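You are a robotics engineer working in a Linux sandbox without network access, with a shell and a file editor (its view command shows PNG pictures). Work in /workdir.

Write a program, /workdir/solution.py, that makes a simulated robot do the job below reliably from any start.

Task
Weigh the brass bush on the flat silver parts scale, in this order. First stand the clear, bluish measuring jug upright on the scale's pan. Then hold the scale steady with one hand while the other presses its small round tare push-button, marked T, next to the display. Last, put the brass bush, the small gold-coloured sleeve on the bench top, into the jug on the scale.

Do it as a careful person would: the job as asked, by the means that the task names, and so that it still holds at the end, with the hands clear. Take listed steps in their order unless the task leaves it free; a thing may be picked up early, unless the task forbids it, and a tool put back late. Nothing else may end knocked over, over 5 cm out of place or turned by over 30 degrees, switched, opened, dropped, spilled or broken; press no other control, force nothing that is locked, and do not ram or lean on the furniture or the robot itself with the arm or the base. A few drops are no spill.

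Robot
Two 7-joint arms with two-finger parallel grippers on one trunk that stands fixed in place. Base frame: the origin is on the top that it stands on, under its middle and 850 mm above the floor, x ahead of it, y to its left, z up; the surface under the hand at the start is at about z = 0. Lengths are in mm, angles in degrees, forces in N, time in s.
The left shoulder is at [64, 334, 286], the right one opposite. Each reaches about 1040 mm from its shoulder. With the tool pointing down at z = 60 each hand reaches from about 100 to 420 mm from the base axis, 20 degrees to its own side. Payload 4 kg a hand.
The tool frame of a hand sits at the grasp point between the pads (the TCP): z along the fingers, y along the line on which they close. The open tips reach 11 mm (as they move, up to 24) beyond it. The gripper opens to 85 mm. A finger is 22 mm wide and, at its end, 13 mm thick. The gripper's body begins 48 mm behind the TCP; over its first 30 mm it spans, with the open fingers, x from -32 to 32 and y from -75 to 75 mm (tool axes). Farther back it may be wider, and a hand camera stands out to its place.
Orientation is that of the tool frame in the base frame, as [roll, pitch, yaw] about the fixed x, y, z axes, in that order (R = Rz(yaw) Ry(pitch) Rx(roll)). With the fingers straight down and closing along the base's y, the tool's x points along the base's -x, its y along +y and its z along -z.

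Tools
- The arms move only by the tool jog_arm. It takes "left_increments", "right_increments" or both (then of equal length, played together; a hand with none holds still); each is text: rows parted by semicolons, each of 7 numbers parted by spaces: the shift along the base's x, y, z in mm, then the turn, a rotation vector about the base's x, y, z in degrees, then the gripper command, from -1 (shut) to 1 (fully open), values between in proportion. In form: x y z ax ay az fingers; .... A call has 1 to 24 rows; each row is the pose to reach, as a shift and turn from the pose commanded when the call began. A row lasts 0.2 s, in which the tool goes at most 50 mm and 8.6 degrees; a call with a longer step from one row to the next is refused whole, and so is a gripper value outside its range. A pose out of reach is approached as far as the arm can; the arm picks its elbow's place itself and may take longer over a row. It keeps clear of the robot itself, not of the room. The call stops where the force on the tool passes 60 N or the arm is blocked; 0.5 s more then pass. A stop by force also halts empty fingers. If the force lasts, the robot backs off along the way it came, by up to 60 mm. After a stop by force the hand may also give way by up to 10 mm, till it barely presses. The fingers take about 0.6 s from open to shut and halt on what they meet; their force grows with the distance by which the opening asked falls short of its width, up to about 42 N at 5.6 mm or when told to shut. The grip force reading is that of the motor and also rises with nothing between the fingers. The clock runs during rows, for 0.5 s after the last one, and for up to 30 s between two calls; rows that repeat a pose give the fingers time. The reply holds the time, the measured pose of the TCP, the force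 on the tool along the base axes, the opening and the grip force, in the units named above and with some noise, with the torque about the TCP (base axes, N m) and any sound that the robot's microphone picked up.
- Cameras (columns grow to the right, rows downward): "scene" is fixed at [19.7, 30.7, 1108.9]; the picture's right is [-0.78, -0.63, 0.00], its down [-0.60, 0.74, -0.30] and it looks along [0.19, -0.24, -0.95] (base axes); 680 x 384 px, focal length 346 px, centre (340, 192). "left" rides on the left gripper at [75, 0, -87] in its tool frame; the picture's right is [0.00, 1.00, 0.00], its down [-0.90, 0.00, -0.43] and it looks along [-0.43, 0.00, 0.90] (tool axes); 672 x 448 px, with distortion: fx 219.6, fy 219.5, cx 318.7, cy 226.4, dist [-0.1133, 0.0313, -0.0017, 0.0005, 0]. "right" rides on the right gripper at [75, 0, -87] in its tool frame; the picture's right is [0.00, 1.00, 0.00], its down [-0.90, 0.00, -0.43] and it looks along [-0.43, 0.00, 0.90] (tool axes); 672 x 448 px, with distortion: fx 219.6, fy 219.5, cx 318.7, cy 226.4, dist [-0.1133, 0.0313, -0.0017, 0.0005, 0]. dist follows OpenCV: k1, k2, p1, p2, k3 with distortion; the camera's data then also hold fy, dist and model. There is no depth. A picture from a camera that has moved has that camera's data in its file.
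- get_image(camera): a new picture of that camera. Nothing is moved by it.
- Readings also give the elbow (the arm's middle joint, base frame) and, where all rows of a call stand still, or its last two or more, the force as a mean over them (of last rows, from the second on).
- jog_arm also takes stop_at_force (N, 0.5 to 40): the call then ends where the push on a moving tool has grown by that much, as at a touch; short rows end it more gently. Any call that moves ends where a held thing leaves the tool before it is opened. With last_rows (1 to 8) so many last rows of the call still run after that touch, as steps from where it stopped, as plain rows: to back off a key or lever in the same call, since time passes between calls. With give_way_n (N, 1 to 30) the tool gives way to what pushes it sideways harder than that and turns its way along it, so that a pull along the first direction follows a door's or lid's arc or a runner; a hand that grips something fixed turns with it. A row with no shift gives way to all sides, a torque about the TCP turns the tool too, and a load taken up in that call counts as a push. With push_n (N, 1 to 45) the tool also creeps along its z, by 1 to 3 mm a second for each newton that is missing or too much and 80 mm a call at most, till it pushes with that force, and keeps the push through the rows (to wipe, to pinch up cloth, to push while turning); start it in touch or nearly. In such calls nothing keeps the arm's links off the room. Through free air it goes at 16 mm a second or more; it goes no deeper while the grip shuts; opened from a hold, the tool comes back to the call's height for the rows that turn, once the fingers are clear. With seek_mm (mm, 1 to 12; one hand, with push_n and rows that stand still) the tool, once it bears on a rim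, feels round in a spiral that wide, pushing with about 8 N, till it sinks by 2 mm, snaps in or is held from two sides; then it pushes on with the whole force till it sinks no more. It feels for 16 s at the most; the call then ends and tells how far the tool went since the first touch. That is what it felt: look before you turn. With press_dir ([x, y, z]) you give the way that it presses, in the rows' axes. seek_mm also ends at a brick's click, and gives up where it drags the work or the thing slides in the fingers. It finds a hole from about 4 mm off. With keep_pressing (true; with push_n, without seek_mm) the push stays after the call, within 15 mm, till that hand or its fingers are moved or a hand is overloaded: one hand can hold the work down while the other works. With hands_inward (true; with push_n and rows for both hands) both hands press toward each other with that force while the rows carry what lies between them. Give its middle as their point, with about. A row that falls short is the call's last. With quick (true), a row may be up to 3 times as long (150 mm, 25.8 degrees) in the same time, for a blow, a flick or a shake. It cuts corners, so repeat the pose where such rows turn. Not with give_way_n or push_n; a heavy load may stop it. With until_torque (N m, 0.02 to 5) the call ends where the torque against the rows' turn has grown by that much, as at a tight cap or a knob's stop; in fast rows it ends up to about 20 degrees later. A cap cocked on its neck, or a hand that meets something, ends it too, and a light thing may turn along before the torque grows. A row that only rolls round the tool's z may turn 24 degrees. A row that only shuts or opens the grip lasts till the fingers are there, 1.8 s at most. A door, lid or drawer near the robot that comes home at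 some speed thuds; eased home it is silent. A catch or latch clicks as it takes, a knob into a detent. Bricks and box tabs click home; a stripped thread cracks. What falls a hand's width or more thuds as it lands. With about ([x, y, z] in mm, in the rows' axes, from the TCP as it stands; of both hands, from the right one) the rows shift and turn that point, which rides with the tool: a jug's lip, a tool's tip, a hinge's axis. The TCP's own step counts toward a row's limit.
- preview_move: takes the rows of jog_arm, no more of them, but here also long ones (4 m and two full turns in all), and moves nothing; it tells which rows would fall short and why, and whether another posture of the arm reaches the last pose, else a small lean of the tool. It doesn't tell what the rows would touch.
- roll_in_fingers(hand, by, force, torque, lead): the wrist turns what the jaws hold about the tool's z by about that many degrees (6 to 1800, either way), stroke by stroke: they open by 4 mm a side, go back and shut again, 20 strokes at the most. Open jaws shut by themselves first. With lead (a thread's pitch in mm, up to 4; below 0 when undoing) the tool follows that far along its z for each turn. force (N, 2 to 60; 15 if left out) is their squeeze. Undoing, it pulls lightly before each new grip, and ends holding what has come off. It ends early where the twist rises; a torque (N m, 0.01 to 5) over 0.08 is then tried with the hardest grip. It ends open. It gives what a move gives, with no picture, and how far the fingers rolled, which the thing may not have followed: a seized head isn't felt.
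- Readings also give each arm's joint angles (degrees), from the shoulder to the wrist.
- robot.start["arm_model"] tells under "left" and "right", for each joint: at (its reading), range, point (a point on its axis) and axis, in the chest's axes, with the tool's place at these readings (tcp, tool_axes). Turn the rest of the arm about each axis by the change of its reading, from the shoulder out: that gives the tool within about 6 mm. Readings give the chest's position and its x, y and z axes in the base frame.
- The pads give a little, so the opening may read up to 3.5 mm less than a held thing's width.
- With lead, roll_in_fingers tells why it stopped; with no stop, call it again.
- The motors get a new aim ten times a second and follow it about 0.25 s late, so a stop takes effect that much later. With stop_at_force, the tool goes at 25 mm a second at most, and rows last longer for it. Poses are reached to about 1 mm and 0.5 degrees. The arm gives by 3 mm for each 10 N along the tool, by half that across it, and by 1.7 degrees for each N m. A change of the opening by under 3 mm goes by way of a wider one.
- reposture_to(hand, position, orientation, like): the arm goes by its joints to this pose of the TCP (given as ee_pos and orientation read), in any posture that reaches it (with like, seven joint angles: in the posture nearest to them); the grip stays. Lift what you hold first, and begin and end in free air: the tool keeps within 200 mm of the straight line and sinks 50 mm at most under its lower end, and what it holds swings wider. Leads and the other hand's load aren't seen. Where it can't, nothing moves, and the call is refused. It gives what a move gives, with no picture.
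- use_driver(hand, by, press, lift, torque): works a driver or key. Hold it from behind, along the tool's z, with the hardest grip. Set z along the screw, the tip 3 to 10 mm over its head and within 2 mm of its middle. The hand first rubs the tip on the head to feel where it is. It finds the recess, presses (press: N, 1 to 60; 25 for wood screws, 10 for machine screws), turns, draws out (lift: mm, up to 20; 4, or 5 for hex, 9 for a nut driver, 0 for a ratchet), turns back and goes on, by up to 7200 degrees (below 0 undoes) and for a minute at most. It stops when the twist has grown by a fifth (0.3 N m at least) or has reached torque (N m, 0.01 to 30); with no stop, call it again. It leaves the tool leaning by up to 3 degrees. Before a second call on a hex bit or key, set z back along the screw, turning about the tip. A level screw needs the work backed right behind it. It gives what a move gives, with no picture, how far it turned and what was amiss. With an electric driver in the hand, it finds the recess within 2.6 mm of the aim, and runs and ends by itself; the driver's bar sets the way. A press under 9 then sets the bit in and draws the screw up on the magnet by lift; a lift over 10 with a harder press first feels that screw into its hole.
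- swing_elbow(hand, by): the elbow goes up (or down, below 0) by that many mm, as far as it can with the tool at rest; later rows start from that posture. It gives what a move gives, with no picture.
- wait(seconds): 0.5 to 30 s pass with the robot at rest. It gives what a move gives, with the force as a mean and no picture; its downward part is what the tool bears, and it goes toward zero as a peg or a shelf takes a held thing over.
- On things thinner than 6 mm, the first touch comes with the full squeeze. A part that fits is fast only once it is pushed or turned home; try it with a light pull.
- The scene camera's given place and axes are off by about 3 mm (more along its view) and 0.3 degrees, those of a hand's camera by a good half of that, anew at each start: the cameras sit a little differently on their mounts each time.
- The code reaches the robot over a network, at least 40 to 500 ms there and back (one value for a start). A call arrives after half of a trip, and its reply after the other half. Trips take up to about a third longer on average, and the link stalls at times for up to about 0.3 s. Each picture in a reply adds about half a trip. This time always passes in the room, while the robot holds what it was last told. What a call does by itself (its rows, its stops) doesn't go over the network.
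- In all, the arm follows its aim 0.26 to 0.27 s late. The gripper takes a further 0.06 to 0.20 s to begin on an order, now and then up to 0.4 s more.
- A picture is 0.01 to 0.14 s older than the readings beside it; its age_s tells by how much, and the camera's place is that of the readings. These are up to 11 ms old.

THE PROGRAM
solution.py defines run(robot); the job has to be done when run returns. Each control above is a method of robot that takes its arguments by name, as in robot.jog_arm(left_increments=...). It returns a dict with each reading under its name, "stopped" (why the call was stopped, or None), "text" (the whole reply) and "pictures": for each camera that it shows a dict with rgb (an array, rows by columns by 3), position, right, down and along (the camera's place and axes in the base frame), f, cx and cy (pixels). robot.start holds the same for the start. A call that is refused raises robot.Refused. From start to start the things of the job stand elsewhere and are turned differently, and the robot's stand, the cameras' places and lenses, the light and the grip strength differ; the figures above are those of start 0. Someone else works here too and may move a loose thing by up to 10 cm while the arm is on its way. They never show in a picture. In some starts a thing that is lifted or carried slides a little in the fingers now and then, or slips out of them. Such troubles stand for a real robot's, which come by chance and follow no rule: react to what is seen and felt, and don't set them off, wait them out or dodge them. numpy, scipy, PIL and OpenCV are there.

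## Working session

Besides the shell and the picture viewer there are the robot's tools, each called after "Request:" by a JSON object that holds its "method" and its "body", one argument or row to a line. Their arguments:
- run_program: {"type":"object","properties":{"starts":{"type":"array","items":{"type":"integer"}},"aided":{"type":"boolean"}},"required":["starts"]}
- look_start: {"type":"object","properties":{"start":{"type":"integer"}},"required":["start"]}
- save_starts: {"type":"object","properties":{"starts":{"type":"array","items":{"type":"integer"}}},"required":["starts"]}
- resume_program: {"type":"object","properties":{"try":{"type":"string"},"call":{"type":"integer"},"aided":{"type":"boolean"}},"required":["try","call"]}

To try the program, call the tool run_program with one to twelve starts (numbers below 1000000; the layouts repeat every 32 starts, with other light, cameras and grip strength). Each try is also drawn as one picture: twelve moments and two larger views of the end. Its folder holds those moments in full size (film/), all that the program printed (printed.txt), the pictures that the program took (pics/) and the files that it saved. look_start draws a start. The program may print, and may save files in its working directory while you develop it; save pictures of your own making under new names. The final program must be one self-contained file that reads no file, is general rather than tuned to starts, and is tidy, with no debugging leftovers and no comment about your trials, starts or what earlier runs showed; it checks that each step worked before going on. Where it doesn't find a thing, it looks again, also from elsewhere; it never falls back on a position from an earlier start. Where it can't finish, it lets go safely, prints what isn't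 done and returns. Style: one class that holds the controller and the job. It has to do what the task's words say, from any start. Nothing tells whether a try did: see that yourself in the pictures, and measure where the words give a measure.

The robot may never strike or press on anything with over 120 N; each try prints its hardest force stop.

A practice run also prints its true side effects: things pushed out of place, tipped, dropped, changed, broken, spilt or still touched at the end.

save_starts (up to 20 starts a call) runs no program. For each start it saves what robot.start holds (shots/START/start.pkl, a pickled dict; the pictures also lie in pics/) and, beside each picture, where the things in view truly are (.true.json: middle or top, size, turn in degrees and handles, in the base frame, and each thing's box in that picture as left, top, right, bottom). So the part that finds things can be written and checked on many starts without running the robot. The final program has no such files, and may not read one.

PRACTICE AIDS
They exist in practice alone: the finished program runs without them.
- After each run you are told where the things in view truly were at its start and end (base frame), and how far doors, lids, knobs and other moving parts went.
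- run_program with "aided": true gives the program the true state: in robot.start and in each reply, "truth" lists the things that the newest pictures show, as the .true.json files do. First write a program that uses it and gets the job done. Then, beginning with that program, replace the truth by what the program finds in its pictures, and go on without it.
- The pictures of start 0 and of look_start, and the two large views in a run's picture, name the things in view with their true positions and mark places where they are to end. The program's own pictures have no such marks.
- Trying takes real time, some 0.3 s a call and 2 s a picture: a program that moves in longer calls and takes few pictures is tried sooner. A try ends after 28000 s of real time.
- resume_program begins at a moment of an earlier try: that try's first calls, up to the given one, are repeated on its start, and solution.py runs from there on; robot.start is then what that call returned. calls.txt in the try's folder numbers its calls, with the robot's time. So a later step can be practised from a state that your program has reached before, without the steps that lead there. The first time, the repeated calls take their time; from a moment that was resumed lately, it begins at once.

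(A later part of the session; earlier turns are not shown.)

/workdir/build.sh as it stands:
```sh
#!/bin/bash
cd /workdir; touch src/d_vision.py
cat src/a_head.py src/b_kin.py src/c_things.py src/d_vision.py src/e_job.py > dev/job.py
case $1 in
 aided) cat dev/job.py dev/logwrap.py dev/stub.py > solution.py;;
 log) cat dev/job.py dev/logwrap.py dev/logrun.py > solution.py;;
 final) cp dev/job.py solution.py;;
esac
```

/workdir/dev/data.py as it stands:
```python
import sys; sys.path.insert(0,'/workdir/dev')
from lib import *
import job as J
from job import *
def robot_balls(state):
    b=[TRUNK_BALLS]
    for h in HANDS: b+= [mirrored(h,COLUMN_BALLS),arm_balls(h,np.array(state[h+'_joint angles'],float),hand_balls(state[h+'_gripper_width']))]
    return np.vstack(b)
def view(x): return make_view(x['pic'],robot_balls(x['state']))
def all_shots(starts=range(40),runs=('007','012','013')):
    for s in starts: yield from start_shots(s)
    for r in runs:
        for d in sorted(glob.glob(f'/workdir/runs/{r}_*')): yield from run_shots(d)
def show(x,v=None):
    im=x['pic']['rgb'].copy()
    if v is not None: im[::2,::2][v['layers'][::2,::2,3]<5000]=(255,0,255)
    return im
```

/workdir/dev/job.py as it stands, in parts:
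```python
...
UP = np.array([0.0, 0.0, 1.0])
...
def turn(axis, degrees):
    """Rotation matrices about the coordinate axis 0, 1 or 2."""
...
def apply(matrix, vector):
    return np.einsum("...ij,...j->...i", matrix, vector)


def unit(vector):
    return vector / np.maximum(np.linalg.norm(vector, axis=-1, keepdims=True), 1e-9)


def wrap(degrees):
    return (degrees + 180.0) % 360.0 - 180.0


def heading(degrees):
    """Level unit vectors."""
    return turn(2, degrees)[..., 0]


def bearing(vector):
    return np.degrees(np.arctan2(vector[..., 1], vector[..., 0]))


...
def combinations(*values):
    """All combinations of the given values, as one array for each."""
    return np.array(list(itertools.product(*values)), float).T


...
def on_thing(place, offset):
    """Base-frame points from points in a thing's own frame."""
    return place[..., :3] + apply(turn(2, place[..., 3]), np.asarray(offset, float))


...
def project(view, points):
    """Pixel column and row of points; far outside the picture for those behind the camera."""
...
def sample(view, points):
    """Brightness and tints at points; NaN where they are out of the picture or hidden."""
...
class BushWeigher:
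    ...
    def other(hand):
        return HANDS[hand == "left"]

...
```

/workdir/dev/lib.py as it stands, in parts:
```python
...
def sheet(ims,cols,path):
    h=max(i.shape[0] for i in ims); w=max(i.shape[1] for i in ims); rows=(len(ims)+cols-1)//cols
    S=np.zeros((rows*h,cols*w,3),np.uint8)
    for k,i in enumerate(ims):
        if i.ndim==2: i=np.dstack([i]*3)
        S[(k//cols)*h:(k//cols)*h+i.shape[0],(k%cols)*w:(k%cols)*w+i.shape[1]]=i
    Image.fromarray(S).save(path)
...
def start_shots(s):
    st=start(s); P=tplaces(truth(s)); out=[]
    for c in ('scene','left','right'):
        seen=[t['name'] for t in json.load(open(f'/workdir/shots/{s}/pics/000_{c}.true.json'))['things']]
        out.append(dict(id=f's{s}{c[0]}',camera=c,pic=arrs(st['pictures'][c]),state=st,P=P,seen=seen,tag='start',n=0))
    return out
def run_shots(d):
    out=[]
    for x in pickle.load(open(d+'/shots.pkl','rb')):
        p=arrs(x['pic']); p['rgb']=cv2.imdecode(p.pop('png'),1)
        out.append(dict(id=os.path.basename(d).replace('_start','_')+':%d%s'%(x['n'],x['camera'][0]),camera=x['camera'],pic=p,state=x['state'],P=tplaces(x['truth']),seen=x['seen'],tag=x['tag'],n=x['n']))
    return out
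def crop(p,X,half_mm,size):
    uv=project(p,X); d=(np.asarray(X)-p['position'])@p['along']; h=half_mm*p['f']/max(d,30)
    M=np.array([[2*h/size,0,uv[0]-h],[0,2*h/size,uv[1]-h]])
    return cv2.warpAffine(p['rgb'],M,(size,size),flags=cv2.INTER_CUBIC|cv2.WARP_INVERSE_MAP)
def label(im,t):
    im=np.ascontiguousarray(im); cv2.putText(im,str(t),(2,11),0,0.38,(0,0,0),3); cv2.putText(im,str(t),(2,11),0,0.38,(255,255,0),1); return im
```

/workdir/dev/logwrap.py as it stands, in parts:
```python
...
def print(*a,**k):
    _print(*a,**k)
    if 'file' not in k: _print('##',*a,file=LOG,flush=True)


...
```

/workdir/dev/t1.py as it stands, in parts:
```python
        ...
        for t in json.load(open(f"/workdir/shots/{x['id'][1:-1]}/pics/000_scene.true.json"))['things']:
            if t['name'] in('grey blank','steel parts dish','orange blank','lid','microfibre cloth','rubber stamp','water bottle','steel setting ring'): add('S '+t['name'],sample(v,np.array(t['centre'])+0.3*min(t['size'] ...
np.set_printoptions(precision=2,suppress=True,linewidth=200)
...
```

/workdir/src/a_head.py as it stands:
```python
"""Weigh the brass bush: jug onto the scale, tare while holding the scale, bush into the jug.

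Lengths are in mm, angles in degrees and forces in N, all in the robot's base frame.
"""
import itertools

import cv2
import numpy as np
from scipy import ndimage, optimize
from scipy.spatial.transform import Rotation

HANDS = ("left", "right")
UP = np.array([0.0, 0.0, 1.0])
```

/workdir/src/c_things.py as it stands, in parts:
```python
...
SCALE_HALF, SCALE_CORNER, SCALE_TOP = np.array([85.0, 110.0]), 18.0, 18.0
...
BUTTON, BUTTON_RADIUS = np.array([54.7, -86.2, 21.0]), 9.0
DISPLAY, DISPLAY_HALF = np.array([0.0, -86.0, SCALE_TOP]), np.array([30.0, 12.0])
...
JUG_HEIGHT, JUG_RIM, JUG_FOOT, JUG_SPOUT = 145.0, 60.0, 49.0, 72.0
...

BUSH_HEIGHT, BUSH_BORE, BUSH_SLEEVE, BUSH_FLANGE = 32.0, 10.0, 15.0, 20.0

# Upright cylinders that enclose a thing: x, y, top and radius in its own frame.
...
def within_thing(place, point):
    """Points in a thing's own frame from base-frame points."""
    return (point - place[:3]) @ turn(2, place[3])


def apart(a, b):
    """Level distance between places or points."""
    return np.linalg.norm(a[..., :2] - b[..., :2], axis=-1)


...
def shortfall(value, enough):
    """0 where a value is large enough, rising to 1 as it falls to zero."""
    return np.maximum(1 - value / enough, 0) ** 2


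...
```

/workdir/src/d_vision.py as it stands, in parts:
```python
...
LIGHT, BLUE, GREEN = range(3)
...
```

```bash
cd /workdir && export OMP_NUM_THREADS=1 OPENBLAS_NUM_THREADS=1; sed -i "s/0.3\*min(t\['size'\]\[:2\])\*ring/{'lid':5,'rubber stamp':6,'water bottle':12}.get(t['name'],32)*ring/" dev/t1.py; time python3 dev/t1.py 2>&1 | tail -30
```

```text
H bush                 46 L[-0.83 -0.56 -0.46 -0.23  0.15] B[-0.94 -0.78 -0.64 -0.37  0.  ] G[0.02 0.04 0.06 0.07 0.09]
H jug z0               86 L[-0.21 -0.14 -0.07  0.05  0.13] B[0.59 0.67 0.72 0.79 0.86] G[0.07 0.07 0.08 0.1  0.11]
H jug z1               44 L[-0.16 -0.11  0.02  0.16  0.32] B[0.63 0.67 0.72 0.78 0.82] G[0.06 0.08 0.09 0.1  0.1 ]
H wood                 45 L[-0.25 -0.16 -0.05  0.01  0.07] B[-0.05 -0.03 -0.    0.02  0.05] G[-0.01 -0.    0.    0.01  0.03]
S bush                 189 L[-0.45 -0.25 -0.02  0.26  0.33] B[-0.74 -0.59 -0.29 -0.18  0.65] G[0.03 0.04 0.06 0.08 0.09]
S jug z0               106 L[-0.24 -0.19 -0.11 -0.02  0.04] B[0.64 0.66 0.74 0.78 0.81] G[0.06 0.08 0.09 0.1  0.11]
S jug z1               113 L[-0.1  -0.04  0.08  0.23  0.34] B[0.64 0.7  0.74 0.81 0.85] G[0.07 0.08 0.1  0.11 0.13]
S lid                  1 L[0.46 0.46 0.46 0.46 0.46] B[-0.94 -0.94 -0.94 -0.94 -0.94] G[0.33 0.33 0.33 0.33 0.33]
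S orange blank         1 L[0.13 0.13 0.13 0.13 0.13] B[-1.21 -1.21 -1.21 -1.21 -1.21] G[-0.19 -0.19 -0.19 -0.19 -0.19]
S rubber stamp         12 L[-0.25 -0.21 -0.14  0.11  0.15] B[-0.22 -0.21 -0.15 -0.04  0.02] G[-0.06 -0.06 -0.04 -0.02 -0.01]
S scale                40 L[-0.39 -0.09  0.4   0.62  0.73] B[0.32 0.34 0.38 0.45 0.57] G[0.01 0.03 0.05 0.06 0.07]
S steel parts dish     10 L[-0.54 -0.39 -0.19 -0.15  0.01] B[0.32 0.37 0.41 0.47 0.48] G[0.03 0.05 0.07 0.08 0.08]
S steel setting ring   1 L[-0.26 -0.26 -0.26 -0.26 -0.26] B[0.36 0.36 0.36 0.36 0.36] G[0.04 0.04 0.04 0.04 0.04]
S wood                 180 L[-0.14 -0.05  0.02  0.1   0.14] B[-0.02 -0.    0.02  0.04  0.41] G[-0.01 -0.    0.01  0.02  0.05]
real	0m53.627s
user	0m51.875s
sys	0m1.586s
```

```bash
cd /workdir && export OMP_NUM_THREADS=1 OPENBLAS_NUM_THREADS=1; cat > dev/t2.py <<'EOF'
from data import *
ims=[]
for d in ['013_start13','013_start11','013_start12','013_start16','013_start19','013_start21']:
    S=[x for x in run_shots('runs/'+d) if x['camera']!='scene' and x['tag']=='scale'][:3]
    for x in S:
        v=view(x); P=x['P']['scale']
        a=np.mgrid[150:-150:-1.5,-125:125:1.5]
        X=on_thing(P,np.dstack([a[1],a[0],0*a[0]+18]))
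        uv=project(v,X).astype(np.float32); rgb=cv2.remap(x['pic']['rgb'],uv,None,cv2.INTER_LINEAR)
        f=sample(v,X); b=np.clip(np.nan_to_num(f[...,1],nan=0)*255+60,0,255).astype(np.uint8); b=np.dstack([b]*3); b[np.isnan(f[...,1])]=(90,0,90)
        ims.append(label(np.hstack([rgb,b]),x['id'][4:]))
sheet(ims[:18],3,'dev/a.png')
EOF
python3 dev/t2.py
```

```text
(no output)
```

View /workdir/dev/a.png

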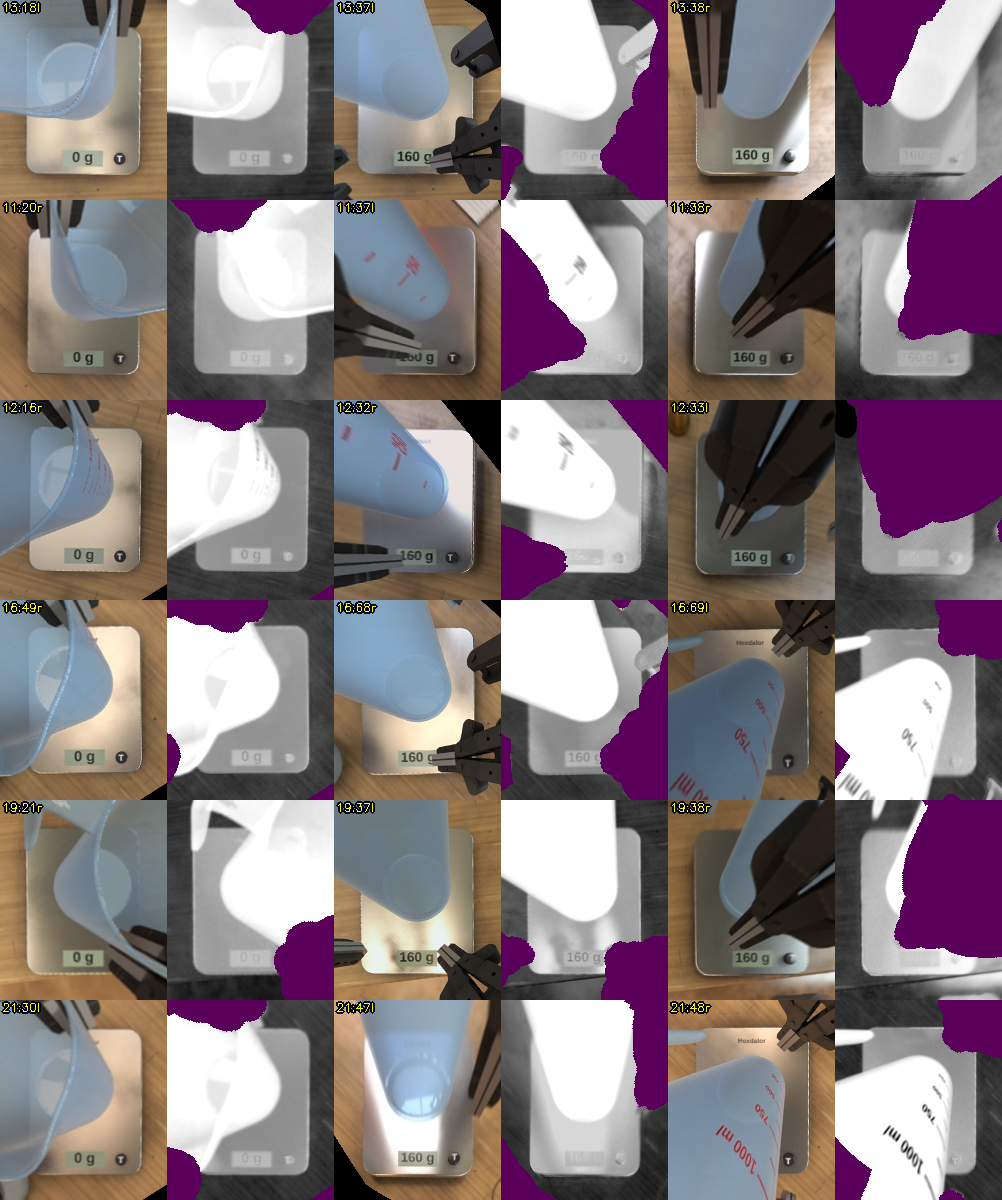

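```bash
cd /workdir && export OMP_NUM_THREADS=1 OPENBLAS_NUM_THREADS=1; cat >> src/d_vision.py <<'EOF'


def pixel_size(view, points):
    return np.linalg.norm(points - view["position"], axis=-1) / view["focal"][0]


def mean_shown(values, weights=1.0, least=0.0):
    """Weighted mean of the values that are shown; below the least share, the rest count as 0."""
    weights = np.broadcast_to(weights, values.shape)
    shown = (weights * np.isfinite(values)).sum(-1)
    return np.nansum(weights * values, -1) / np.maximum(shown, least * weights.sum(-1) + 1e-6)


def both_sides(view, points, outward, blur):
    """Samples just inside and just outside an outline."""
    reach = np.maximum(blur, 1.3 * pixel_size(view, points))[..., None]
    return sample(view, points - reach * outward), sample(view, points + reach * outward)


def cone_outline(view, places, foot, top, height):
    """Points, outward directions and weights along the silhouettes of upright, tapering things."""
    toward = view["position"] - places[:, :3]
    ratio = (foot + (top - foot) * toward[:, 2:] / height) / apart(toward, np.zeros(2))[:, None]
    half = np.degrees(np.arccos(np.clip(ratio, -1, 1)))
    arc, side = np.linspace(-1, 1, 20), np.array([0.2, 0.4, 0.6, 0.8])
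    angles = bearing(toward)[:, None] + np.hstack(
        [half * arc, half + 0 * side, 180 + (180 - half) * arc, -half + 0 * side])
    level = np.concatenate([0 * arc, side, 1 + 0 * arc, side[::-1]])[:, None]
    outward = heading(angles)
    points = places[:, None, :3] + (foot + (top - foot) * level) * outward + height * level * UP
    rays = unit(points - view["position"])
    weights = np.linalg.norm(np.roll(rays, 1, 1) - np.roll(rays, -1, 1), axis=-1)
    weights *= np.where(level[:, 0] < 1, ratio < 1, 1) * np.where(level[:, 0] > 0, ratio > -1, 1)
    return points, outward, weights


def rounded_outline(middle, half, corner, count):
    """Points and outward directions along a level rectangle with round corners."""
    points = np.append(half, 0) * heading(np.linspace(0, 360, count, endpoint=False)) * 1.5
    core = np.append(half - corner, 0)
    nearest = np.clip(points, -core, core)
    outward = unit(points - nearest)
    return middle + nearest + corner * outward, outward


def fit_scale(view, places, blur):
    """How well the scale's plate explains the picture at each place, 1 at best."""
    points, outward = rounded_outline(SCALE_TOP * UP, SCALE_HALF, SCALE_CORNER, 48)
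    inner, outer = both_sides(view, on_thing(places[:, None], points),
                              apply(turn(2, places[:, None, 3]), outward), blur)
    edge = np.tanh((inner - outer)[..., BLUE] / 0.2)
    edge[(inner[..., BLUE] > 0.6) & (inner[..., LIGHT] < 0.4)] = 0
    edge[(inner[..., BLUE] > 0.5) & (outer[..., BLUE] > 0.55)] = np.nan
    return mean_shown(np.maximum(edge, -0.1), least=0.4)


def fit_controls(view, places, blur):
    """How well the scale's greenish display and dark button show at each place."""
    fit = 0
    for outline, contrast in (
            (rounded_outline(DISPLAY, DISPLAY_HALF, 2.0, 20), [0, 0, 1 / 0.06]),
            (rounded_outline(BUTTON, np.full(2, BUTTON_RADIUS), BUTTON_RADIUS, 12), [-1 / 0.5, 0, 0])):
        inner, outer = both_sides(view, on_thing(places[:, None], outline[0]),
                                  apply(turn(2, places[:, None, 3]), outline[1]), min(blur, 3))
        fit = fit + mean_shown(np.tanh((inner - outer) @ contrast), least=0.8) / 2
    return fit


def jug_tint(values):
    """1 for the tint of the jug, falling to 0 for others."""
    return np.exp(-((values[..., BLUE] - 0.76) / 0.24) ** 4 - ((values[..., GREEN] - 0.1) / 0.06) ** 4
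                  - (values[..., LIGHT] / 0.55) ** 4)


def fit_jug(view, places, blur):
    points, outward, weights = cone_outline(view, places, JUG_FOOT, JUG_RIM, JUG_HEIGHT)
    inner, outer = both_sides(view, points, outward, blur)
    edge = np.tanh(np.abs(inner - outer)[..., BLUE] / 0.25) * (1 - jug_tint(outer) / 2)
    body = jug_tint(sample(view, points - 12 * outward))
    return mean_shown(edge * body, weights, least=0.5)


def fit_handle(view, places):
    """How well the jug's handle and spout show at each place."""
    points = on_thing(places[:, None], HANDLE_LINE)
    along = apply(turn(2, places[:, None, 3]), np.gradient(HANDLE_LINE, axis=0))
    across = 16 * unit(np.cross(along, points - view["position"]))
    left, middle, right = (sample(view, points + k * across)[..., BLUE] for k in (-1, 0, 1))
    ridge = np.tanh((middle - np.maximum(left, right)) / 0.15)
    spout = sample(view, on_thing(places, [-JUG_SPOUT + 6, 0, JUG_HEIGHT - 2]))
    return mean_shown(np.maximum(ridge, 0), least=0.8) + 0.15 * np.nan_to_num(jug_tint(spout), nan=0.5)


def gold_tint(values):
    """1 for the tint of brass, falling to 0 for others."""
    return (np.clip(-values[..., BLUE] / 0.22, 0, 1)
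            * np.exp(-((values[..., GREEN] - 0.075) / 0.09) ** 4))


def fit_bush(view, places, blur):
    points, outward, weights = cone_outline(view, places, BUSH_FLANGE, BUSH_SLEEVE, BUSH_HEIGHT)
    inner, outer = both_sides(view, points, outward, max(blur, 2))
    edge = np.tanh((outer - inner)[..., BLUE] / 0.2)
    body = gold_tint(sample(view, points - 7 * outward))
    around = gold_tint(sample(view, points + 10 * outward))
    return (mean_shown(edge, weights, least=0.6) * mean_shown(body, weights, least=0.6)
            * (1 - mean_shown(around, weights)))


def refined(fit, place, turning=0.0):
    """The best place near a rough one; turning is the degrees to try for each mm."""
    x, y, yaw = combinations((0, -1, 1), (0, -1, 1), (0, -turning, turning) if turning else (0,))
    for step in (6.0, 3.0, 1.5, 0.7):
        for _ in range(4):
            trials = place + step * np.c_[x, y, 0 * x, yaw]
            best = fit(trials, step).argmax()
            place = trials[best]
            if not best:
                break
    return place


def peaks(places, scores, spacing, count):
    """The best places, kept apart from each other."""
    chosen, scores = [], scores.copy()
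    while len(chosen) < count and len(scores) and scores.max() > 0.1:
        chosen.append(places[scores.argmax()])
        scores[apart(places, chosen[-1]) < spacing] = 0
    return chosen


def bench_grid(step):
    """Places all over the part of the bench that the arms can reach."""
    x, y = np.meshgrid(np.arange(-250, 850, step), np.arange(-1000, 1000, step), indexing="ij")
    return np.stack([x, y, 0 * x, 0 * x], -1).astype(float)


def locate_scale(view):
    """Candidates for the scale's place, each with its score."""
    step = 6.0
    grid = bench_grid(step)
    values = sample(view, grid[..., :3] + SCALE_TOP * UP)
    silver = np.clip(values[..., BLUE] / 0.15 - 1.6, -1, 1)
    silver[jug_tint(values) > 0.5] = 0
    silver = np.nan_to_num(silver).astype(np.float32)
    cells = step * np.dstack([*np.mgrid[-27:28, -27:28], np.zeros((55, 55))])
    yaws, responses = np.arange(0.0, 180.0, 10.0), []
    for yaw in yaws:
        outside = (np.abs(cells @ turn(2, yaw))[..., :2] - SCALE_HALF).max(-1)
        band = (np.abs(outside) < 22) * -np.sign(outside)
        responses.append(cv2.filter2D(silver, -1, band / np.abs(band).sum(),
                                      borderType=cv2.BORDER_CONSTANT))
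    grid[..., 3] = yaws[np.argmax(responses, 0)]
    found = []
    for place in peaks(grid.reshape(-1, 4), np.max(responses, 0).ravel(), 45, 6):
        place = refined(lambda places, blur: fit_scale(view, places, blur), place, 0.6)
        ends = place + np.array([[0, 0, 0, 0], [0, 0, 0, 180]])
        place = refined(lambda places, blur: fit_scale(view, places, blur)
                        + fit_controls(view, places, blur) / 2,
                        ends[fit_controls(view, ends, 3).argmax()], 0.6)
        found.append((fit_scale(view, place[None], 3)[0], place, fit_controls(view, place[None], 2)[0]))
    return found


def standing(places, scale):
    """The places with their feet on the bench or, where it lies under them, on the scale."""
    places = np.array(places)
    if scale is not None:
        over = (np.abs(within_thing(scale, places[..., :3])[..., :2]) < SCALE_HALF).all(-1)
        places[..., 2] = SCALE_TOP * over
    return places


def locate_jug(view, scale):
    places = standing(bench_grid(9.0).reshape(-1, 4), scale)
    tint = jug_tint(sample(view, places[:, None, :3] + np.outer([20, 55, 90, 125], UP)))
    places = places[mean_shown(tint, least=0.25) > 0.5]
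    found = []
    for place in peaks(places, fit_jug(view, places, 7), 40, 3):
        place = standing(refined(lambda some, blur: fit_jug(view, standing(some, scale), blur), place), scale)
        turned = place + np.outer(np.arange(0, 360, 4), [0, 0, 0, 1])
        handle = ndimage.gaussian_filter1d(fit_handle(view, turned), 1, mode="wrap")
        found.append((fit_jug(view, place[None], 4)[0], turned[handle.argmax()], handle.max()))
    return found


def locate_bush(view, scale):
    places = standing(bench_grid(5.0).reshape(-1, 4), scale)
    places = places[gold_tint(sample(view, places[:, :3] + BUSH_HEIGHT / 2 * UP)) > 0.3]
    found = []
    for place in peaks(places, fit_bush(view, places, 4), 25, 3):
        place = standing(refined(lambda some, blur: fit_bush(view, standing(some, scale), blur), place), scale)
        found.append((fit_bush(view, place[None], 4)[0], place, 0))
    return found
EOF
python3 - <<'EOF'
p='src/c_things.py'; s=open(p).read()
s=s.replace('''
BUSH_HEIGHT, BUSH_BORE''','''HANDLE_LINE = np.array([[x, 0.0, z] for x, z in (
    (68, 124), (76, 124), (84, 123), (91, 119), (94, 108), (94, 92), (94, 76), (94, 60))])

BUSH_HEIGHT, BUSH_BORE''')
open(p,'w').write(s)
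EOF
./build.sh aided; cat > dev/t3.py <<'EOF'
from data import *
ims=[]
for s in (1,4,16,20,26,31):
    x=start_shots(s)[0]; v=view(x); P=x['P']['jug']; S=330
    im=crop(x['pic'],P[:3]+[0,0,70],130,S); uv0=project(v,P[:3]+[0,0,70]); h=130*x['pic']['f']/((P[:3]+[0,0,70]-v['position'])@v['axes'][:,2])
    for X in np.vstack([on_thing(P,HANDLE_LINE),cone_outline(v,P[None],49,60,145)[0][0]]):
        u=(project(v,X)-uv0+h)*S/(2*h); cv2.circle(im,tuple(int(a) for a in u.round()),1,(255,0,0),-1)
    ims.append(im)
for d,tag in (('013_start13','injug'),('013_start16','jug'),('013_start12','jug'),('013_start19','jug'),('013_start13','bush'),('013_start19','bush')):
    x=[x for x in run_shots('runs/'+d) if x['camera']!='scene' and x['tag']==tag][0]; v=view(x); im=x['pic']['rgb'].copy()
    P=x['P']['bush' if tag=='bush' else 'jug']
    pts=cone_outline(v,P[None],20,15,32)[0][0] if tag=='bush' else np.vstack([on_thing(P,HANDLE_LINE),cone_outline(v,P[None],49,60,145)[0][0]])
    for u in project(v,pts): cv2.circle(im,tuple(int(a) for a in u.round()),1,(255,0,0),-1)
    ims.append(im[60:390,170:500])
sheet(ims,4,'dev/a.png')
EOF
python3 dev/t3.py
```

```text
(no output)
```

View /workdir/dev/a.png

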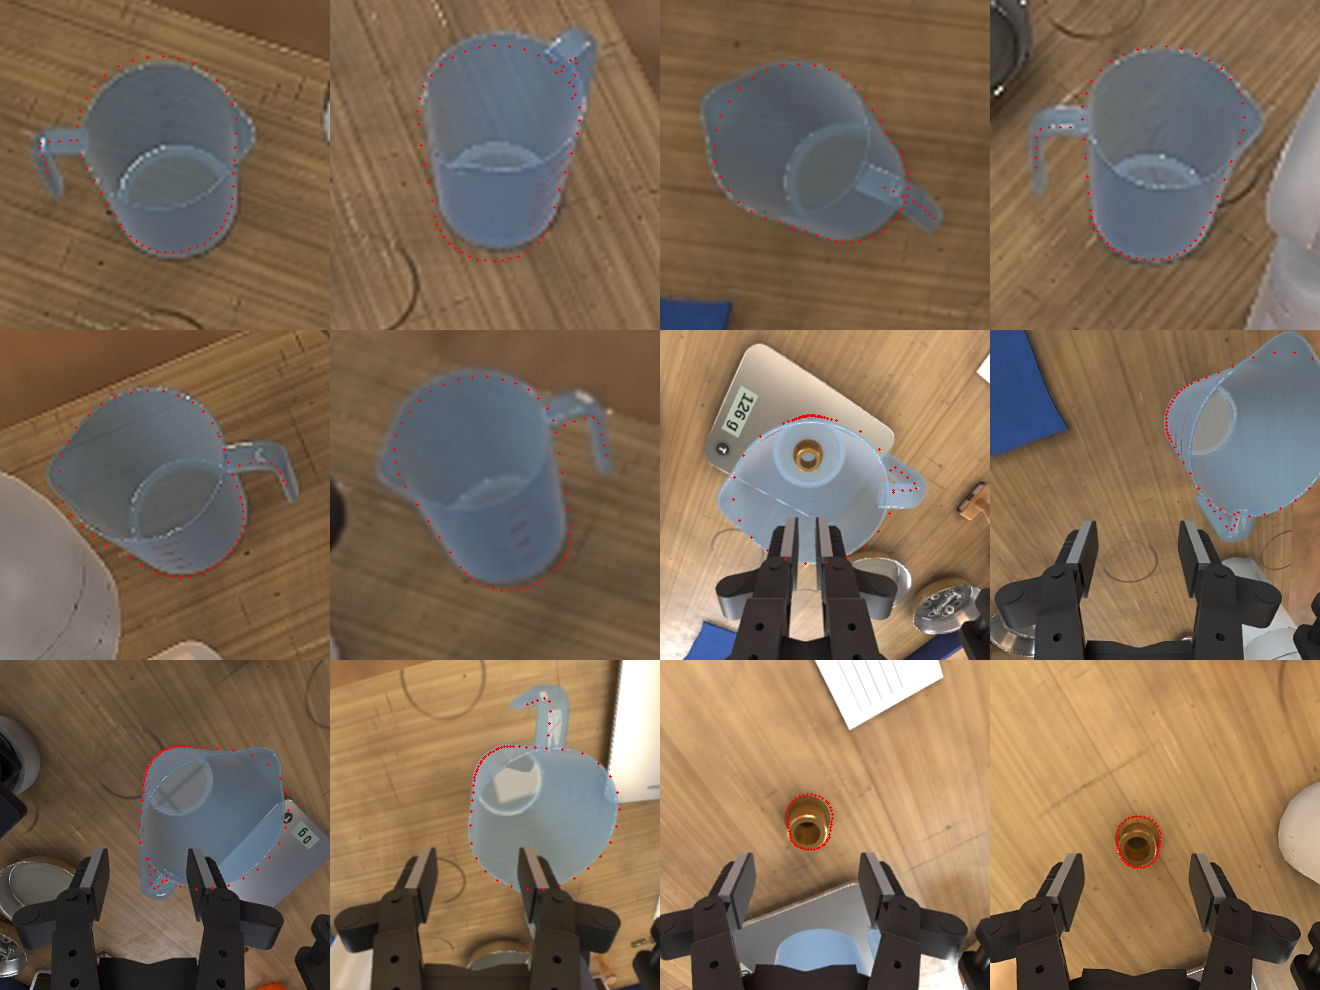

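```bash
cd /workdir && export OMP_NUM_THREADS=1 OPENBLAS_NUM_THREADS=1; python3 - <<'EOF'
p='src/c_things.py'; s=open(p).read()
s=s.replace("(68, 124), (76, 124), (84, 123), (91, 119), (94, 108), (94, 92), (94, 76), (94, 60))])","(68, 125), (76, 125), (84, 124), (92, 120), (96, 108), (96, 92), (96, 76), (95, 58))])")
open(p,'w').write(s)
p='src/d_vision.py'; s=open(p).read()
s=s.replace('''def fit_jug(view, places, blur):
    points, outward, weights = cone_outline(view, places, JUG_FOOT, JUG_RIM, JUG_HEIGHT)
''','''def fit_jug(view, places, blur, spout=JUG_SPOUT - JUG_RIM):
    points, outward, weights = cone_outline(view, places, JUG_FOOT, JUG_RIM, JUG_HEIGHT)
    beside = np.abs(wrap(bearing(outward) - places[:, 3:] - 180))
    level = (points[..., 2] - places[:, 2:3]) / JUG_HEIGHT
    points += (spout * shortfall(beside, 48) * level ** 6)[..., None] * outward
''')
s=s.replace('''    for place in peaks(places, fit_jug(view, places, 7), 40, 3):
        place = standing(refined(lambda some, blur: fit_jug(view, standing(some, scale), blur), place), scale)
        turned = place + np.outer(np.arange(0, 360, 4), [0, 0, 0, 1])
        handle = ndimage.gaussian_filter1d(fit_handle(view, turned), 1, mode="wrap")
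        found.append((fit_jug(view, place[None], 4)[0], turned[handle.argmax()], handle.max()))
''','''    for place in peaks(places, fit_jug(view, places, 7, 0), 40, 3):
        for spout in (0, JUG_SPOUT - JUG_RIM):
            place = standing(refined(
                lambda some, blur: fit_jug(view, standing(some, scale), blur, spout), place), scale)
            turned = place + np.outer(np.arange(0, 360, 3), [0, 0, 0, 1])
            handle = fit_handle(view, turned) + fit_jug(view, turned, 2)
            place = turned[ndimage.gaussian_filter1d(handle, 1.5, mode="wrap").argmax()]
        found.append((fit_jug(view, place[None], 4)[0], place, fit_handle(view, place[None])[0]))
''')
open(p,'w').write(s)
EOF
./build.sh aided; cat > dev/ev.py <<'EOF'
from data import *
import time
from multiprocessing import Pool
what=sys.argv[1].split(',')
def job(a):
    out=[]
    for x in (start_shots(a) if isinstance(a,int) else run_shots(a)):
        v=view(x); P=x['P']
        for n in what:
            if n not in P: continue
            t=time.process_time()
            f=locate_scale(v) if n=='scale' else (locate_jug if n=='jug' else locate_bush)(v,P.get('scale'))
            out.append(dict(id=x['id'],src=a,tag=x['tag'],cam=x['camera'],name=n,P=P[n],found=f,t=time.process_time()-t,dist=np.linalg.norm(v['position']-P[n][:3]),seen=any(n in s for s in x['seen']),camz=v['position'][2]))
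    return out
if __name__=='__main__':
    runs=sys.argv[2].split(',') if len(sys.argv)>2 else ['007','012','013']
    A=(list(range(40)) if len(sys.argv)<=2 else [])+[d for r in runs for d in sorted(glob.glob(f'/workdir/runs/{r}_*'))]
    R=sum(Pool(2).map(job,A,1),[])
    for n in what: pickle.dump([r for r in R if r['name']==n],open(f'/workdir/dev/ev_{n}.pkl','wb'))
EOF
cat > dev/rep.py <<'EOF'
from data import *
np.set_printoptions(precision=2,suppress=True,linewidth=200)
for n in sys.argv[1].split(','):
    R=pickle.load(open(f'dev/ev_{n}.pkl','rb')); print('=====',n,len(R),'cpu',np.percentile([r['t'] for r in R],[50,100]))
    G={}; wrong=[]
    for r in R:
        held=r['P'][2]>25
        good=[f for f in r['found'] if apart(f[1],r['P'])<(25 if r['cam']=='scene' else 15)]
        wrong+=[(round(float(f[0]),2),round(float(f[2]),2),r['id'],r['tag'],int(apart(f[1],r['P'])),f[1].round().astype(int).tolist()) for f in r['found'] if apart(f[1],r['P'])>=(25 if r['cam']=='scene' else 15) and not held]
        if held: continue
        k=('S' if r['cam']=='scene' else 'H')+' '+str(r['tag'] if r['cam']!='scene' or r['tag']=='start' else 'run')
        f=max(good,key=lambda f:f[0]) if good else None
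        G.setdefault(k,[]).append((f[0],f[2],apart(f[1],r['P']),abs(wrap(f[1][3]-r['P'][3])),r['id']) if f else (0,0,np.nan,np.nan,r['id']))
    for k in sorted(G):
        a=np.array([g[:4] for g in G[k]],float); ok=a[:,0]>0.45
        if ok.any(): print('%-13s'%k,len(a),'ok',ok.sum(),'score',np.percentile(a[:,0],[0,10,50]),'2nd',np.percentile(a[ok,1],[0,10,50]),'err',np.percentile(a[ok,2],[50,90,100]).round(1),'yaw',np.percentile(a[ok,3],[50,90,100]).round(1) if n!='bush' else '')
    for w in sorted(wrong,key=lambda w:-w[0])[:int(sys.argv[2]) if len(sys.argv)>2 else 8]: print('  wrong',*w)
EOF
time python3 dev/ev.py scale,jug,bush; python3 dev/rep.py scale,jug,bush
```

```text
===== scale 787 cpu [0.57 0.97]
H bush        29 ok 16 score [0.   0.   0.62] 2nd [0.   0.   0.24] err [3.  4.7 5.8] yaw [  0.3   1.5 179.7]
H display0    44 ok 44 score [0.57 0.71 0.86] 2nd [-0.    0.1   0.42] err [2.2 3.7 5.9] yaw [  0.4   1.2 179.7]
H end         44 ok 25 score [0.   0.   0.83] 2nd [0.   0.07 0.44] err [ 4.1  7.7 10.4] yaw [0.8 1.9 3.6]
H held        23 ok 7 score [0. 0. 0.] 2nd [0.03 0.09 0.25] err [ 2.7  8.8 10. ] yaw [  0.5  72.9 179.6]
H injug       22 ok 22 score [0.83 0.84 0.9 ] 2nd [0.08 0.12 0.57] err [2.  3.3 4.5] yaw [0.5 0.9 2. ]
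H jug         73 ok 54 score [0.   0.   0.82] 2nd [-0.02  0.13  0.64] err [2.4 4.5 6.9] yaw [  0.5   1.  179.6]
H parked      47 ok 20 score [0. 0. 0.] 2nd [0.   0.05 0.33] err [3.9 5.7 6.8] yaw [0.9 1.8 4.1]
H pregrip     26 ok 4 score [0. 0. 0.] 2nd [0.09 0.16 0.58] err [2.9 5.4 6.4] yaw [0.5 1.3 1.6]
H prerelease  22 ok 22 score [0.72 0.85 0.9 ] 2nd [-0.01  0.04  0.7 ] err [1.6 3.3 5.3] yaw [  0.5   1.3 179.3]
H scale       66 ok 66 score [0.52 0.76 0.88] 2nd [0.   0.13 0.47] err [2.2 4.  6. ] yaw [  0.5   1.2 180. ]
H start       80 ok 77 score [0.   0.86 0.92] 2nd [-0.02 -0.    0.6 ] err [2.8 4.6 8.8] yaw [  0.4 179.7 180. ]
S run         271 ok 225 score [0.  0.  0.9] 2nd [-0.    0.28  0.67] err [ 5.6  9.8 12.1] yaw [  0.5   1.3 180. ]
S start       40 ok 40 score [0.78 0.87 0.91] 2nd [-0.01  0.47  0.73] err [ 5.6  9.9 12.5] yaw [  0.3   0.8 179.5]
  wrong 0.96 0.0 s32s start 712 [524, 569, 0, 180]
  wrong 0.95 0.0 013_11:10r jug 36 [198, 137, 0, 225]
  wrong 0.95 0.01 013_11:17r held 36 [198, 137, 0, 45]
  wrong 0.94 0.0 012_8:25r scale 34 [145, -132, 0, 178]
  wrong 0.94 0.02 013_17:19s scale 1027 [-60, 870, 0, 272]
  wrong 0.93 0.0 013_17:26s jug 1027 [-59, 870, 0, 272]
  wrong 0.93 -0.02 013_17:40s scale 1027 [-60, 870, 0, 272]
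  wrong 0.93 0.02 013_17:77s bush 1027 [-60, 870, 0, 272]
===== jug 787 cpu [0.29 0.67]
H bush        29 ok 3 score [0. 0. 0.] 2nd [0.22 0.23 0.23] err [2.7 2.8 2.8] yaw [58.  68.4 71. ]
H display0    44 ok 23 score [0.  0.  0.5] 2nd [0.2  0.27 0.35] err [1.7 3.5 3.8] yaw [115. 155. 163.]
H end         44 ok 20 score [0.   0.   0.12] 2nd [0.27 0.39 1.05] err [ 3.5  7.4 10.5] yaw [  3.  16. 148.]
H held        11 ok 1 score [0. 0. 0.] 2nd [0.15 0.15 0.15] err [2.1 2.1 2.1] yaw [167. 167. 167.]
H injug       22 ok 21 score [0.   0.59 0.74] 2nd [0.4  0.42 0.53] err [1.5 3.4 3.8] yaw [2. 3. 3.]
H jug         73 ok 70 score [0.   0.61 0.74] 2nd [0.15 0.25 0.48] err [1.8 4.1 5.5] yaw [  2. 176. 179.]
H parked      47 ok 14 score [0. 0. 0.] 2nd [0.26 0.45 1.03] err [2.6 3.7 6.3] yaw [2.  5.4 6. ]
H pregrip     26 ok 14 score [0.   0.   0.56] 2nd [0.15 0.18 0.32] err [2.  4.5 4.9] yaw [119.  168.7 175. ]
H prerelease  22 ok 21 score [0.   0.55 0.71] 2nd [0.15 0.22 0.44] err [1.9 3.9 5.5] yaw [ 99. 169. 177.]
H scale       45 ok 24 score [0.  0.  0.5] 2nd [0.2  0.24 0.35] err [ 1.9  3.1 13.7] yaw [111.  154.5 163. ]
H start       80 ok 71 score [0.   0.35 0.82] 2nd [0.15 0.23 0.77] err [3.  5.4 8.1] yaw [  2.  96. 177.]
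S run         250 ok 199 score [0.   0.   0.69] 2nd [0.15 0.31 0.84] err [ 5.7  9.6 16.3] yaw [  2.   61.2 180. ]
S start       40 ok 39 score [0.   0.66 0.81] 2nd [0.31 0.54 0.99] err [ 5.4  9.9 13.9] yaw [ 2.  4. 66.]
  wrong 0.62 0.29 012_5:48r display0 52 [320, 130, 18, 57]
  wrong 0.59 0.83 013_12:45r display0 552 [806, -202, 0, 354]
  wrong 0.58 0.8 013_12:32r scale 598 [846, -227, 0, 354]
  wrong 0.58 0.83 013_12:45r display0 594 [843, -224, 0, 123]
  wrong 0.56 1.07 013_11:94r parked 20 [244, 170, 18, 6]
  wrong 0.56 1.07 013_11:97r end 21 [244, 171, 18, 6]
  wrong 0.55 0.36 013_12:72l prerelease 29 [425, 158, 18, 621]
  wrong 0.51 0.29 012_5:74l injug 15 [255, 127, 18, 162]
===== bush 787 cpu [0.11 0.64]
H bush        29 ok 28 score [0.   0.75 0.82] 2nd [0. 0. 0.] err [1.9 3.3 4.3] yaw 
H display0    44 ok 11 score [0. 0. 0.] 2nd [0. 0. 0.] err [3.  4.7 9.1] yaw 
H injug       22 ok 7 score [0. 0. 0.] 2nd [0. 0. 0.] err [2.1 3.1 4.3] yaw 
H jug         51 ok 8 score [0. 0. 0.] 2nd [0. 0. 0.] err [3.2 4.7 5.3] yaw 
H parked      47 ok 15 score [0. 0. 0.] 2nd [0. 0. 0.] err [2.2 4.  4.7] yaw 
H pregrip     26 ok 11 score [0. 0. 0.] 2nd [0. 0. 0.] err [2.3 3.  4.3] yaw 
H prerelease  11 ok 3 score [0. 0. 0.] 2nd [0. 0. 0.] err [2.8 5.1 5.7] yaw 
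H scale       66 ok 16 score [0. 0. 0.] 2nd [0. 0. 0.] err [3.5 6.8 8.7] yaw 
H start       80 ok 43 score [0.   0.   0.63] 2nd [0. 0. 0.] err [ 3.8  6.2 10.7] yaw 
S run         249 ok 131 score [0.   0.   0.54] 2nd [0. 0. 0.] err [ 7.6 12.7 16.6] yaw 
S start       40 ok 34 score [0.   0.42 0.71] 2nd [0. 0. 0.] err [ 6.3 11.5 16. ] yaw 
  wrong 0.89 0.0 013_15:66r display0 175 [305, 481, 0, 0]
  wrong 0.89 0.0 013_15:66r display0 175 [305, 481, 0, 0]
  wrong 0.86 0.0 013_15:53r scale 172 [306, 478, 0, 0]
  wrong 0.86 0.0 013_15:53r scale 172 [306, 479, 0, 0]
  wrong 0.79 0.0 013_11:62r bush 27 [172, 329, 0, 0]
  wrong 0.76 0.0 s16r start 662 [739, 624, 0, 0]
  wrong 0.75 0.0 013_21:19l jug 200 [316, 484, 0, 0]
  wrong 0.73 0.0 013_21:19l jug 202 [316, 486, 0, 0]
real	7m25.751s
user	13m56.533s
sys	0m3.304s
```

```bash
cd /workdir && export OMP_NUM_THREADS=1 OPENBLAS_NUM_THREADS=1; cat >> dev/data.py <<'EOF'
_c={}
def shot(r):
    a=r['src']
    if a not in _c:
        if len(_c)>3: _c.clear()
        _c[a]=start_shots(a) if isinstance(a,int) else run_shots(a)
    return [x for x in _c[a] if x['id']==r['id']][0]
EOF
cat > dev/t4.py <<'EOF'
from data import *
R=pickle.load(open('dev/ev_bush.pkl','rb')); W=[];M=[]
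for r in R:
    if r['P'][2]>5: continue
    w=[f for f in r['found'] if apart(f[1],r['P'])>40]
    if w: f=max(w,key=lambda f:f[0]); W.append((f[0],r,f[1]))
    g=[f[0] for f in r['found'] if apart(f[1],r['P'])<25]
    if (r['tag']=='start' and r['cam']=='scene' or r['tag'] in('bush','pregrip') and r['dist']<300) and max(g,default=0)<0.6: M.append((max(g,default=0),r,r['P']))
W.sort(key=lambda w:-w[0]); seen=set(); ims=[]
for s,r,p in W:
    k=(r['src'],tuple((p[:2]/40).round()))
    if k in seen: continue
    seen.add(k); ims.append(label(crop(shot(r)['pic'],p[:3]+16*UP,60,128),'%s %.2f'%(r['id'][-9:],s)))
    if len(ims)==20: break
for s,r,p in M[:20]: ims.append(label(crop(shot(r)['pic'],p[:3]+16*UP,60,128),'M%s %.2f'%(r['id'][-8:],s)))
sheet(ims,10,'dev/a.png')
EOF
python3 dev/t4.py
```

```text
(no output)
```

View /workdir/dev/a.png

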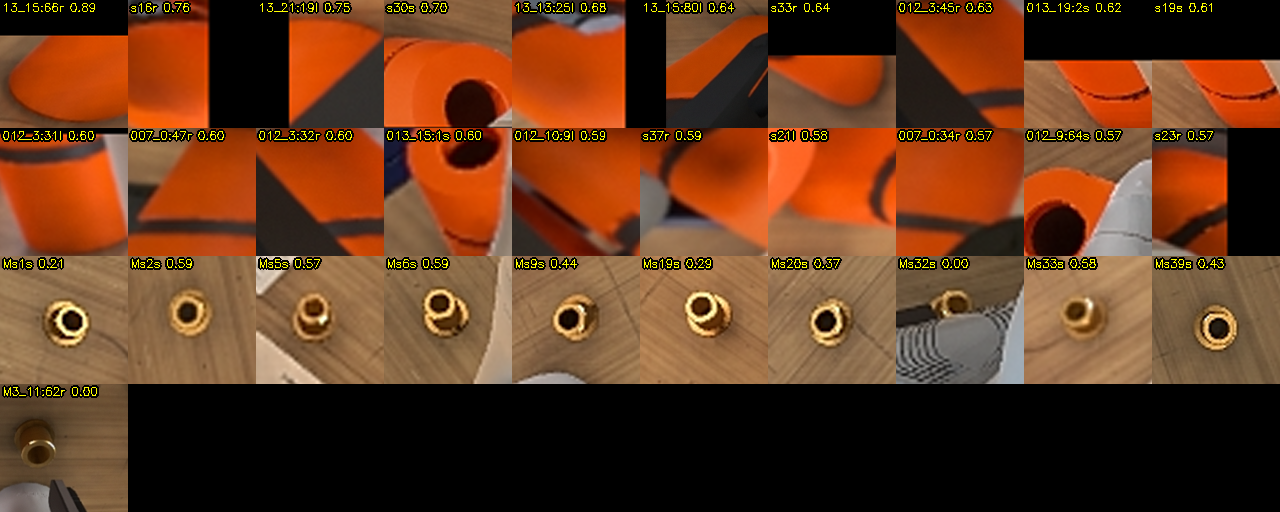

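```bash
cd /workdir && export OMP_NUM_THREADS=1 OPENBLAS_NUM_THREADS=1; python3 - <<'EOF'
p='src/d_vision.py'; s=open(p).read()
old=s[s.index('def gold_tint'):s.index('def refined')]
new='''def gold_tint(values):
    """1 for the tint of brass, falling to 0 for wood, orange, lemon and others."""
    blue, green = values[..., BLUE], values[..., GREEN]
    return (np.clip((3 * green - blue - 0.1) / 0.2, 0, 1) * np.clip((0.22 - green) / 0.06, 0, 1)
            * np.clip((green + blue / 3 + 0.42) / 0.1, 0, 1))


def fit_bush(view, places, blur):
    points, outward, weights = cone_outline(view, places, BUSH_FLANGE, BUSH_SLEEVE, BUSH_HEIGHT)
    inner, outer = both_sides(view, points, outward, max(blur, 2))
    step = inner - outer
    edge = np.tanh(np.hypot(np.maximum(3 * step[..., GREEN] - step[..., BLUE], 0) / 0.3,
                            step[..., LIGHT] / 0.8))
    body = np.fmax(gold_tint(inner), gold_tint(sample(view, points - 8 * outward)))
    around = sample(view, points + 12 * outward)
    around = np.maximum(gold_tint(around), np.clip(-around[..., BLUE] / 0.4 - 0.5, 0, 1))
    return mean_shown(edge * body, weights, least=0.6) * (1 - mean_shown(around, weights))


'''
s=s.replace(old,new)
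s=s.replace('''    places = places[gold_tint(sample(view, places[:, :3] + BUSH_HEIGHT / 2 * UP)) > 0.3]
''','''    tint = gold_tint(sample(view, places[:, :3] + BUSH_HEIGHT / 2 * UP)).reshape(grid.shape[:2])
    places = places[ndimage.uniform_filter(np.nan_to_num(tint), 5).ravel() > 0.25]
''').replace('''    places = standing(bench_grid(5.0).reshape(-1, 4), scale)
''','''    grid = bench_grid(5.0)
    places = standing(grid.reshape(-1, 4), scale)
''')
open(p,'w').write(s)
EOF
./build.sh aided; time python3 dev/ev.py bush; python3 dev/rep.py bush 3; python3 dev/t4.py
```

```text
===== bush 787 cpu [0.1  0.26]
H bush        29 ok 28 score [0.   0.92 0.94] 2nd [0. 0. 0.] err [1.9 2.9 4.3] yaw 
H display0    44 ok 19 score [0. 0. 0.] 2nd [0. 0. 0.] err [3.8 6.4 7.8] yaw 
H end         44 ok 1 score [0. 0. 0.] 2nd [0. 0. 0.] err [0.7 0.7 0.7] yaw 
H injug       22 ok 22 score [0.97 0.98 0.99] 2nd [0. 0. 0.] err [2.5 3.8 5.5] yaw 
H jug         51 ok 10 score [0. 0. 0.] 2nd [0. 0. 0.] err [3.4 6.8 9.9] yaw 
H parked      47 ok 16 score [0. 0. 0.] 2nd [0. 0. 0.] err [3.  3.9 5.4] yaw 
H pregrip     26 ok 11 score [0. 0. 0.] 2nd [0. 0. 0.] err [1.8 3.7 4.3] yaw 
H prerelease  11 ok 3 score [0. 0. 0.] 2nd [0. 0. 0.] err [2.8 5.9 6.7] yaw 
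H scale       66 ok 24 score [0. 0. 0.] 2nd [0. 0. 0.] err [3.6 7.  7.7] yaw 
H start       80 ok 48 score [0.  0.  0.8] 2nd [0. 0. 0.] err [ 3.6  6.2 11. ] yaw 
S run         249 ok 183 score [0.   0.   0.82] 2nd [0. 0. 0.] err [ 7.5 13.5 15.9] yaw 
S start       40 ok 39 score [0.35 0.76 0.85] 2nd [0. 0. 0.] err [ 6.4 13.1 16.4] yaw 
  wrong 0.91 0.0 013_11:62r bush 27 [171, 330, 0, 0]
  wrong 0.9 0.0 013_11:62r bush 27 [171, 329, 0, 0]
  wrong 0.77 0.0 012_10:18s scale 1126 [768, -669, 0, 0]
real	1m14.099s
user	2m18.810s
sys	0m2.862s
```

View /workdir/dev/a.png

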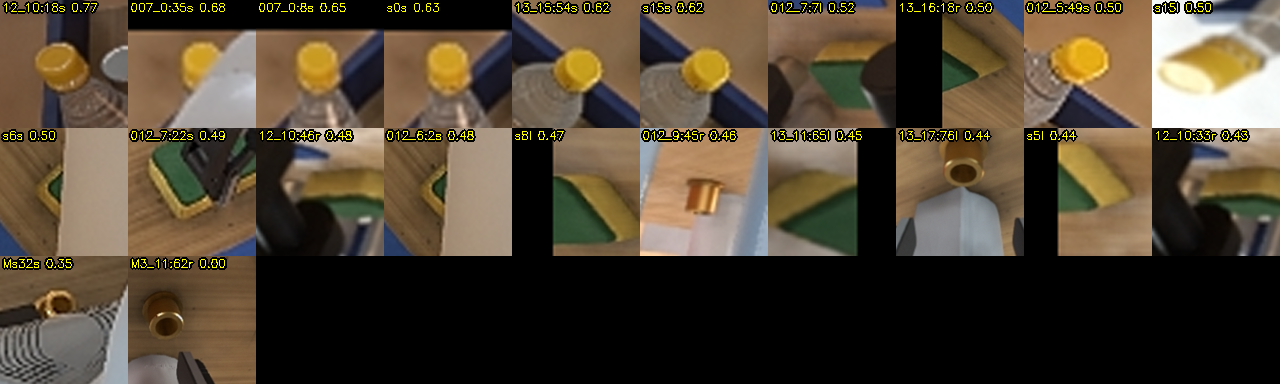

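```bash
cd /workdir && export OMP_NUM_THREADS=1 OPENBLAS_NUM_THREADS=1; cat > dev/t5.py <<'EOF'
from data import *
ims=[]
R={r['id']:r for r in pickle.load(open('dev/ev_scale.pkl','rb'))}
for d in sorted(glob.glob('runs/007_*')+glob.glob('runs/012_*')+glob.glob('runs/013_*')):
    S=run_shots(d); S=[x for x in S if x['camera']!='scene' and x['tag']=='display0']+[x for x in S if x['camera']!='scene' and x['tag']=='injug'][-1:]
    for x in S:
        v=view(x); P=x['P']['scale']
        P=refined(lambda p,b: fit_scale(v,p,b)+fit_controls(v,p,b)/2,P,0.6)
        a=np.mgrid[18:-18:-0.55,-38:38:0.55]
        X=on_thing(P,DISPLAY+np.dstack([a[1],a[0],0*a[0]]))
        uv=project(v,X).astype(np.float32); rgb=cv2.remap(x['pic']['rgb'],uv,None,cv2.INTER_LINEAR)
        m=np.isnan(sample(v,X)[...,0]); rgb[::3,::3][m[::3,::3]]=(255,0,255)
        ims.append(label(rgb,x['id'][4:]))
sheet(ims,9,'dev/a.png')
EOF
python3 dev/t5.py
```

```text
(no output)
```

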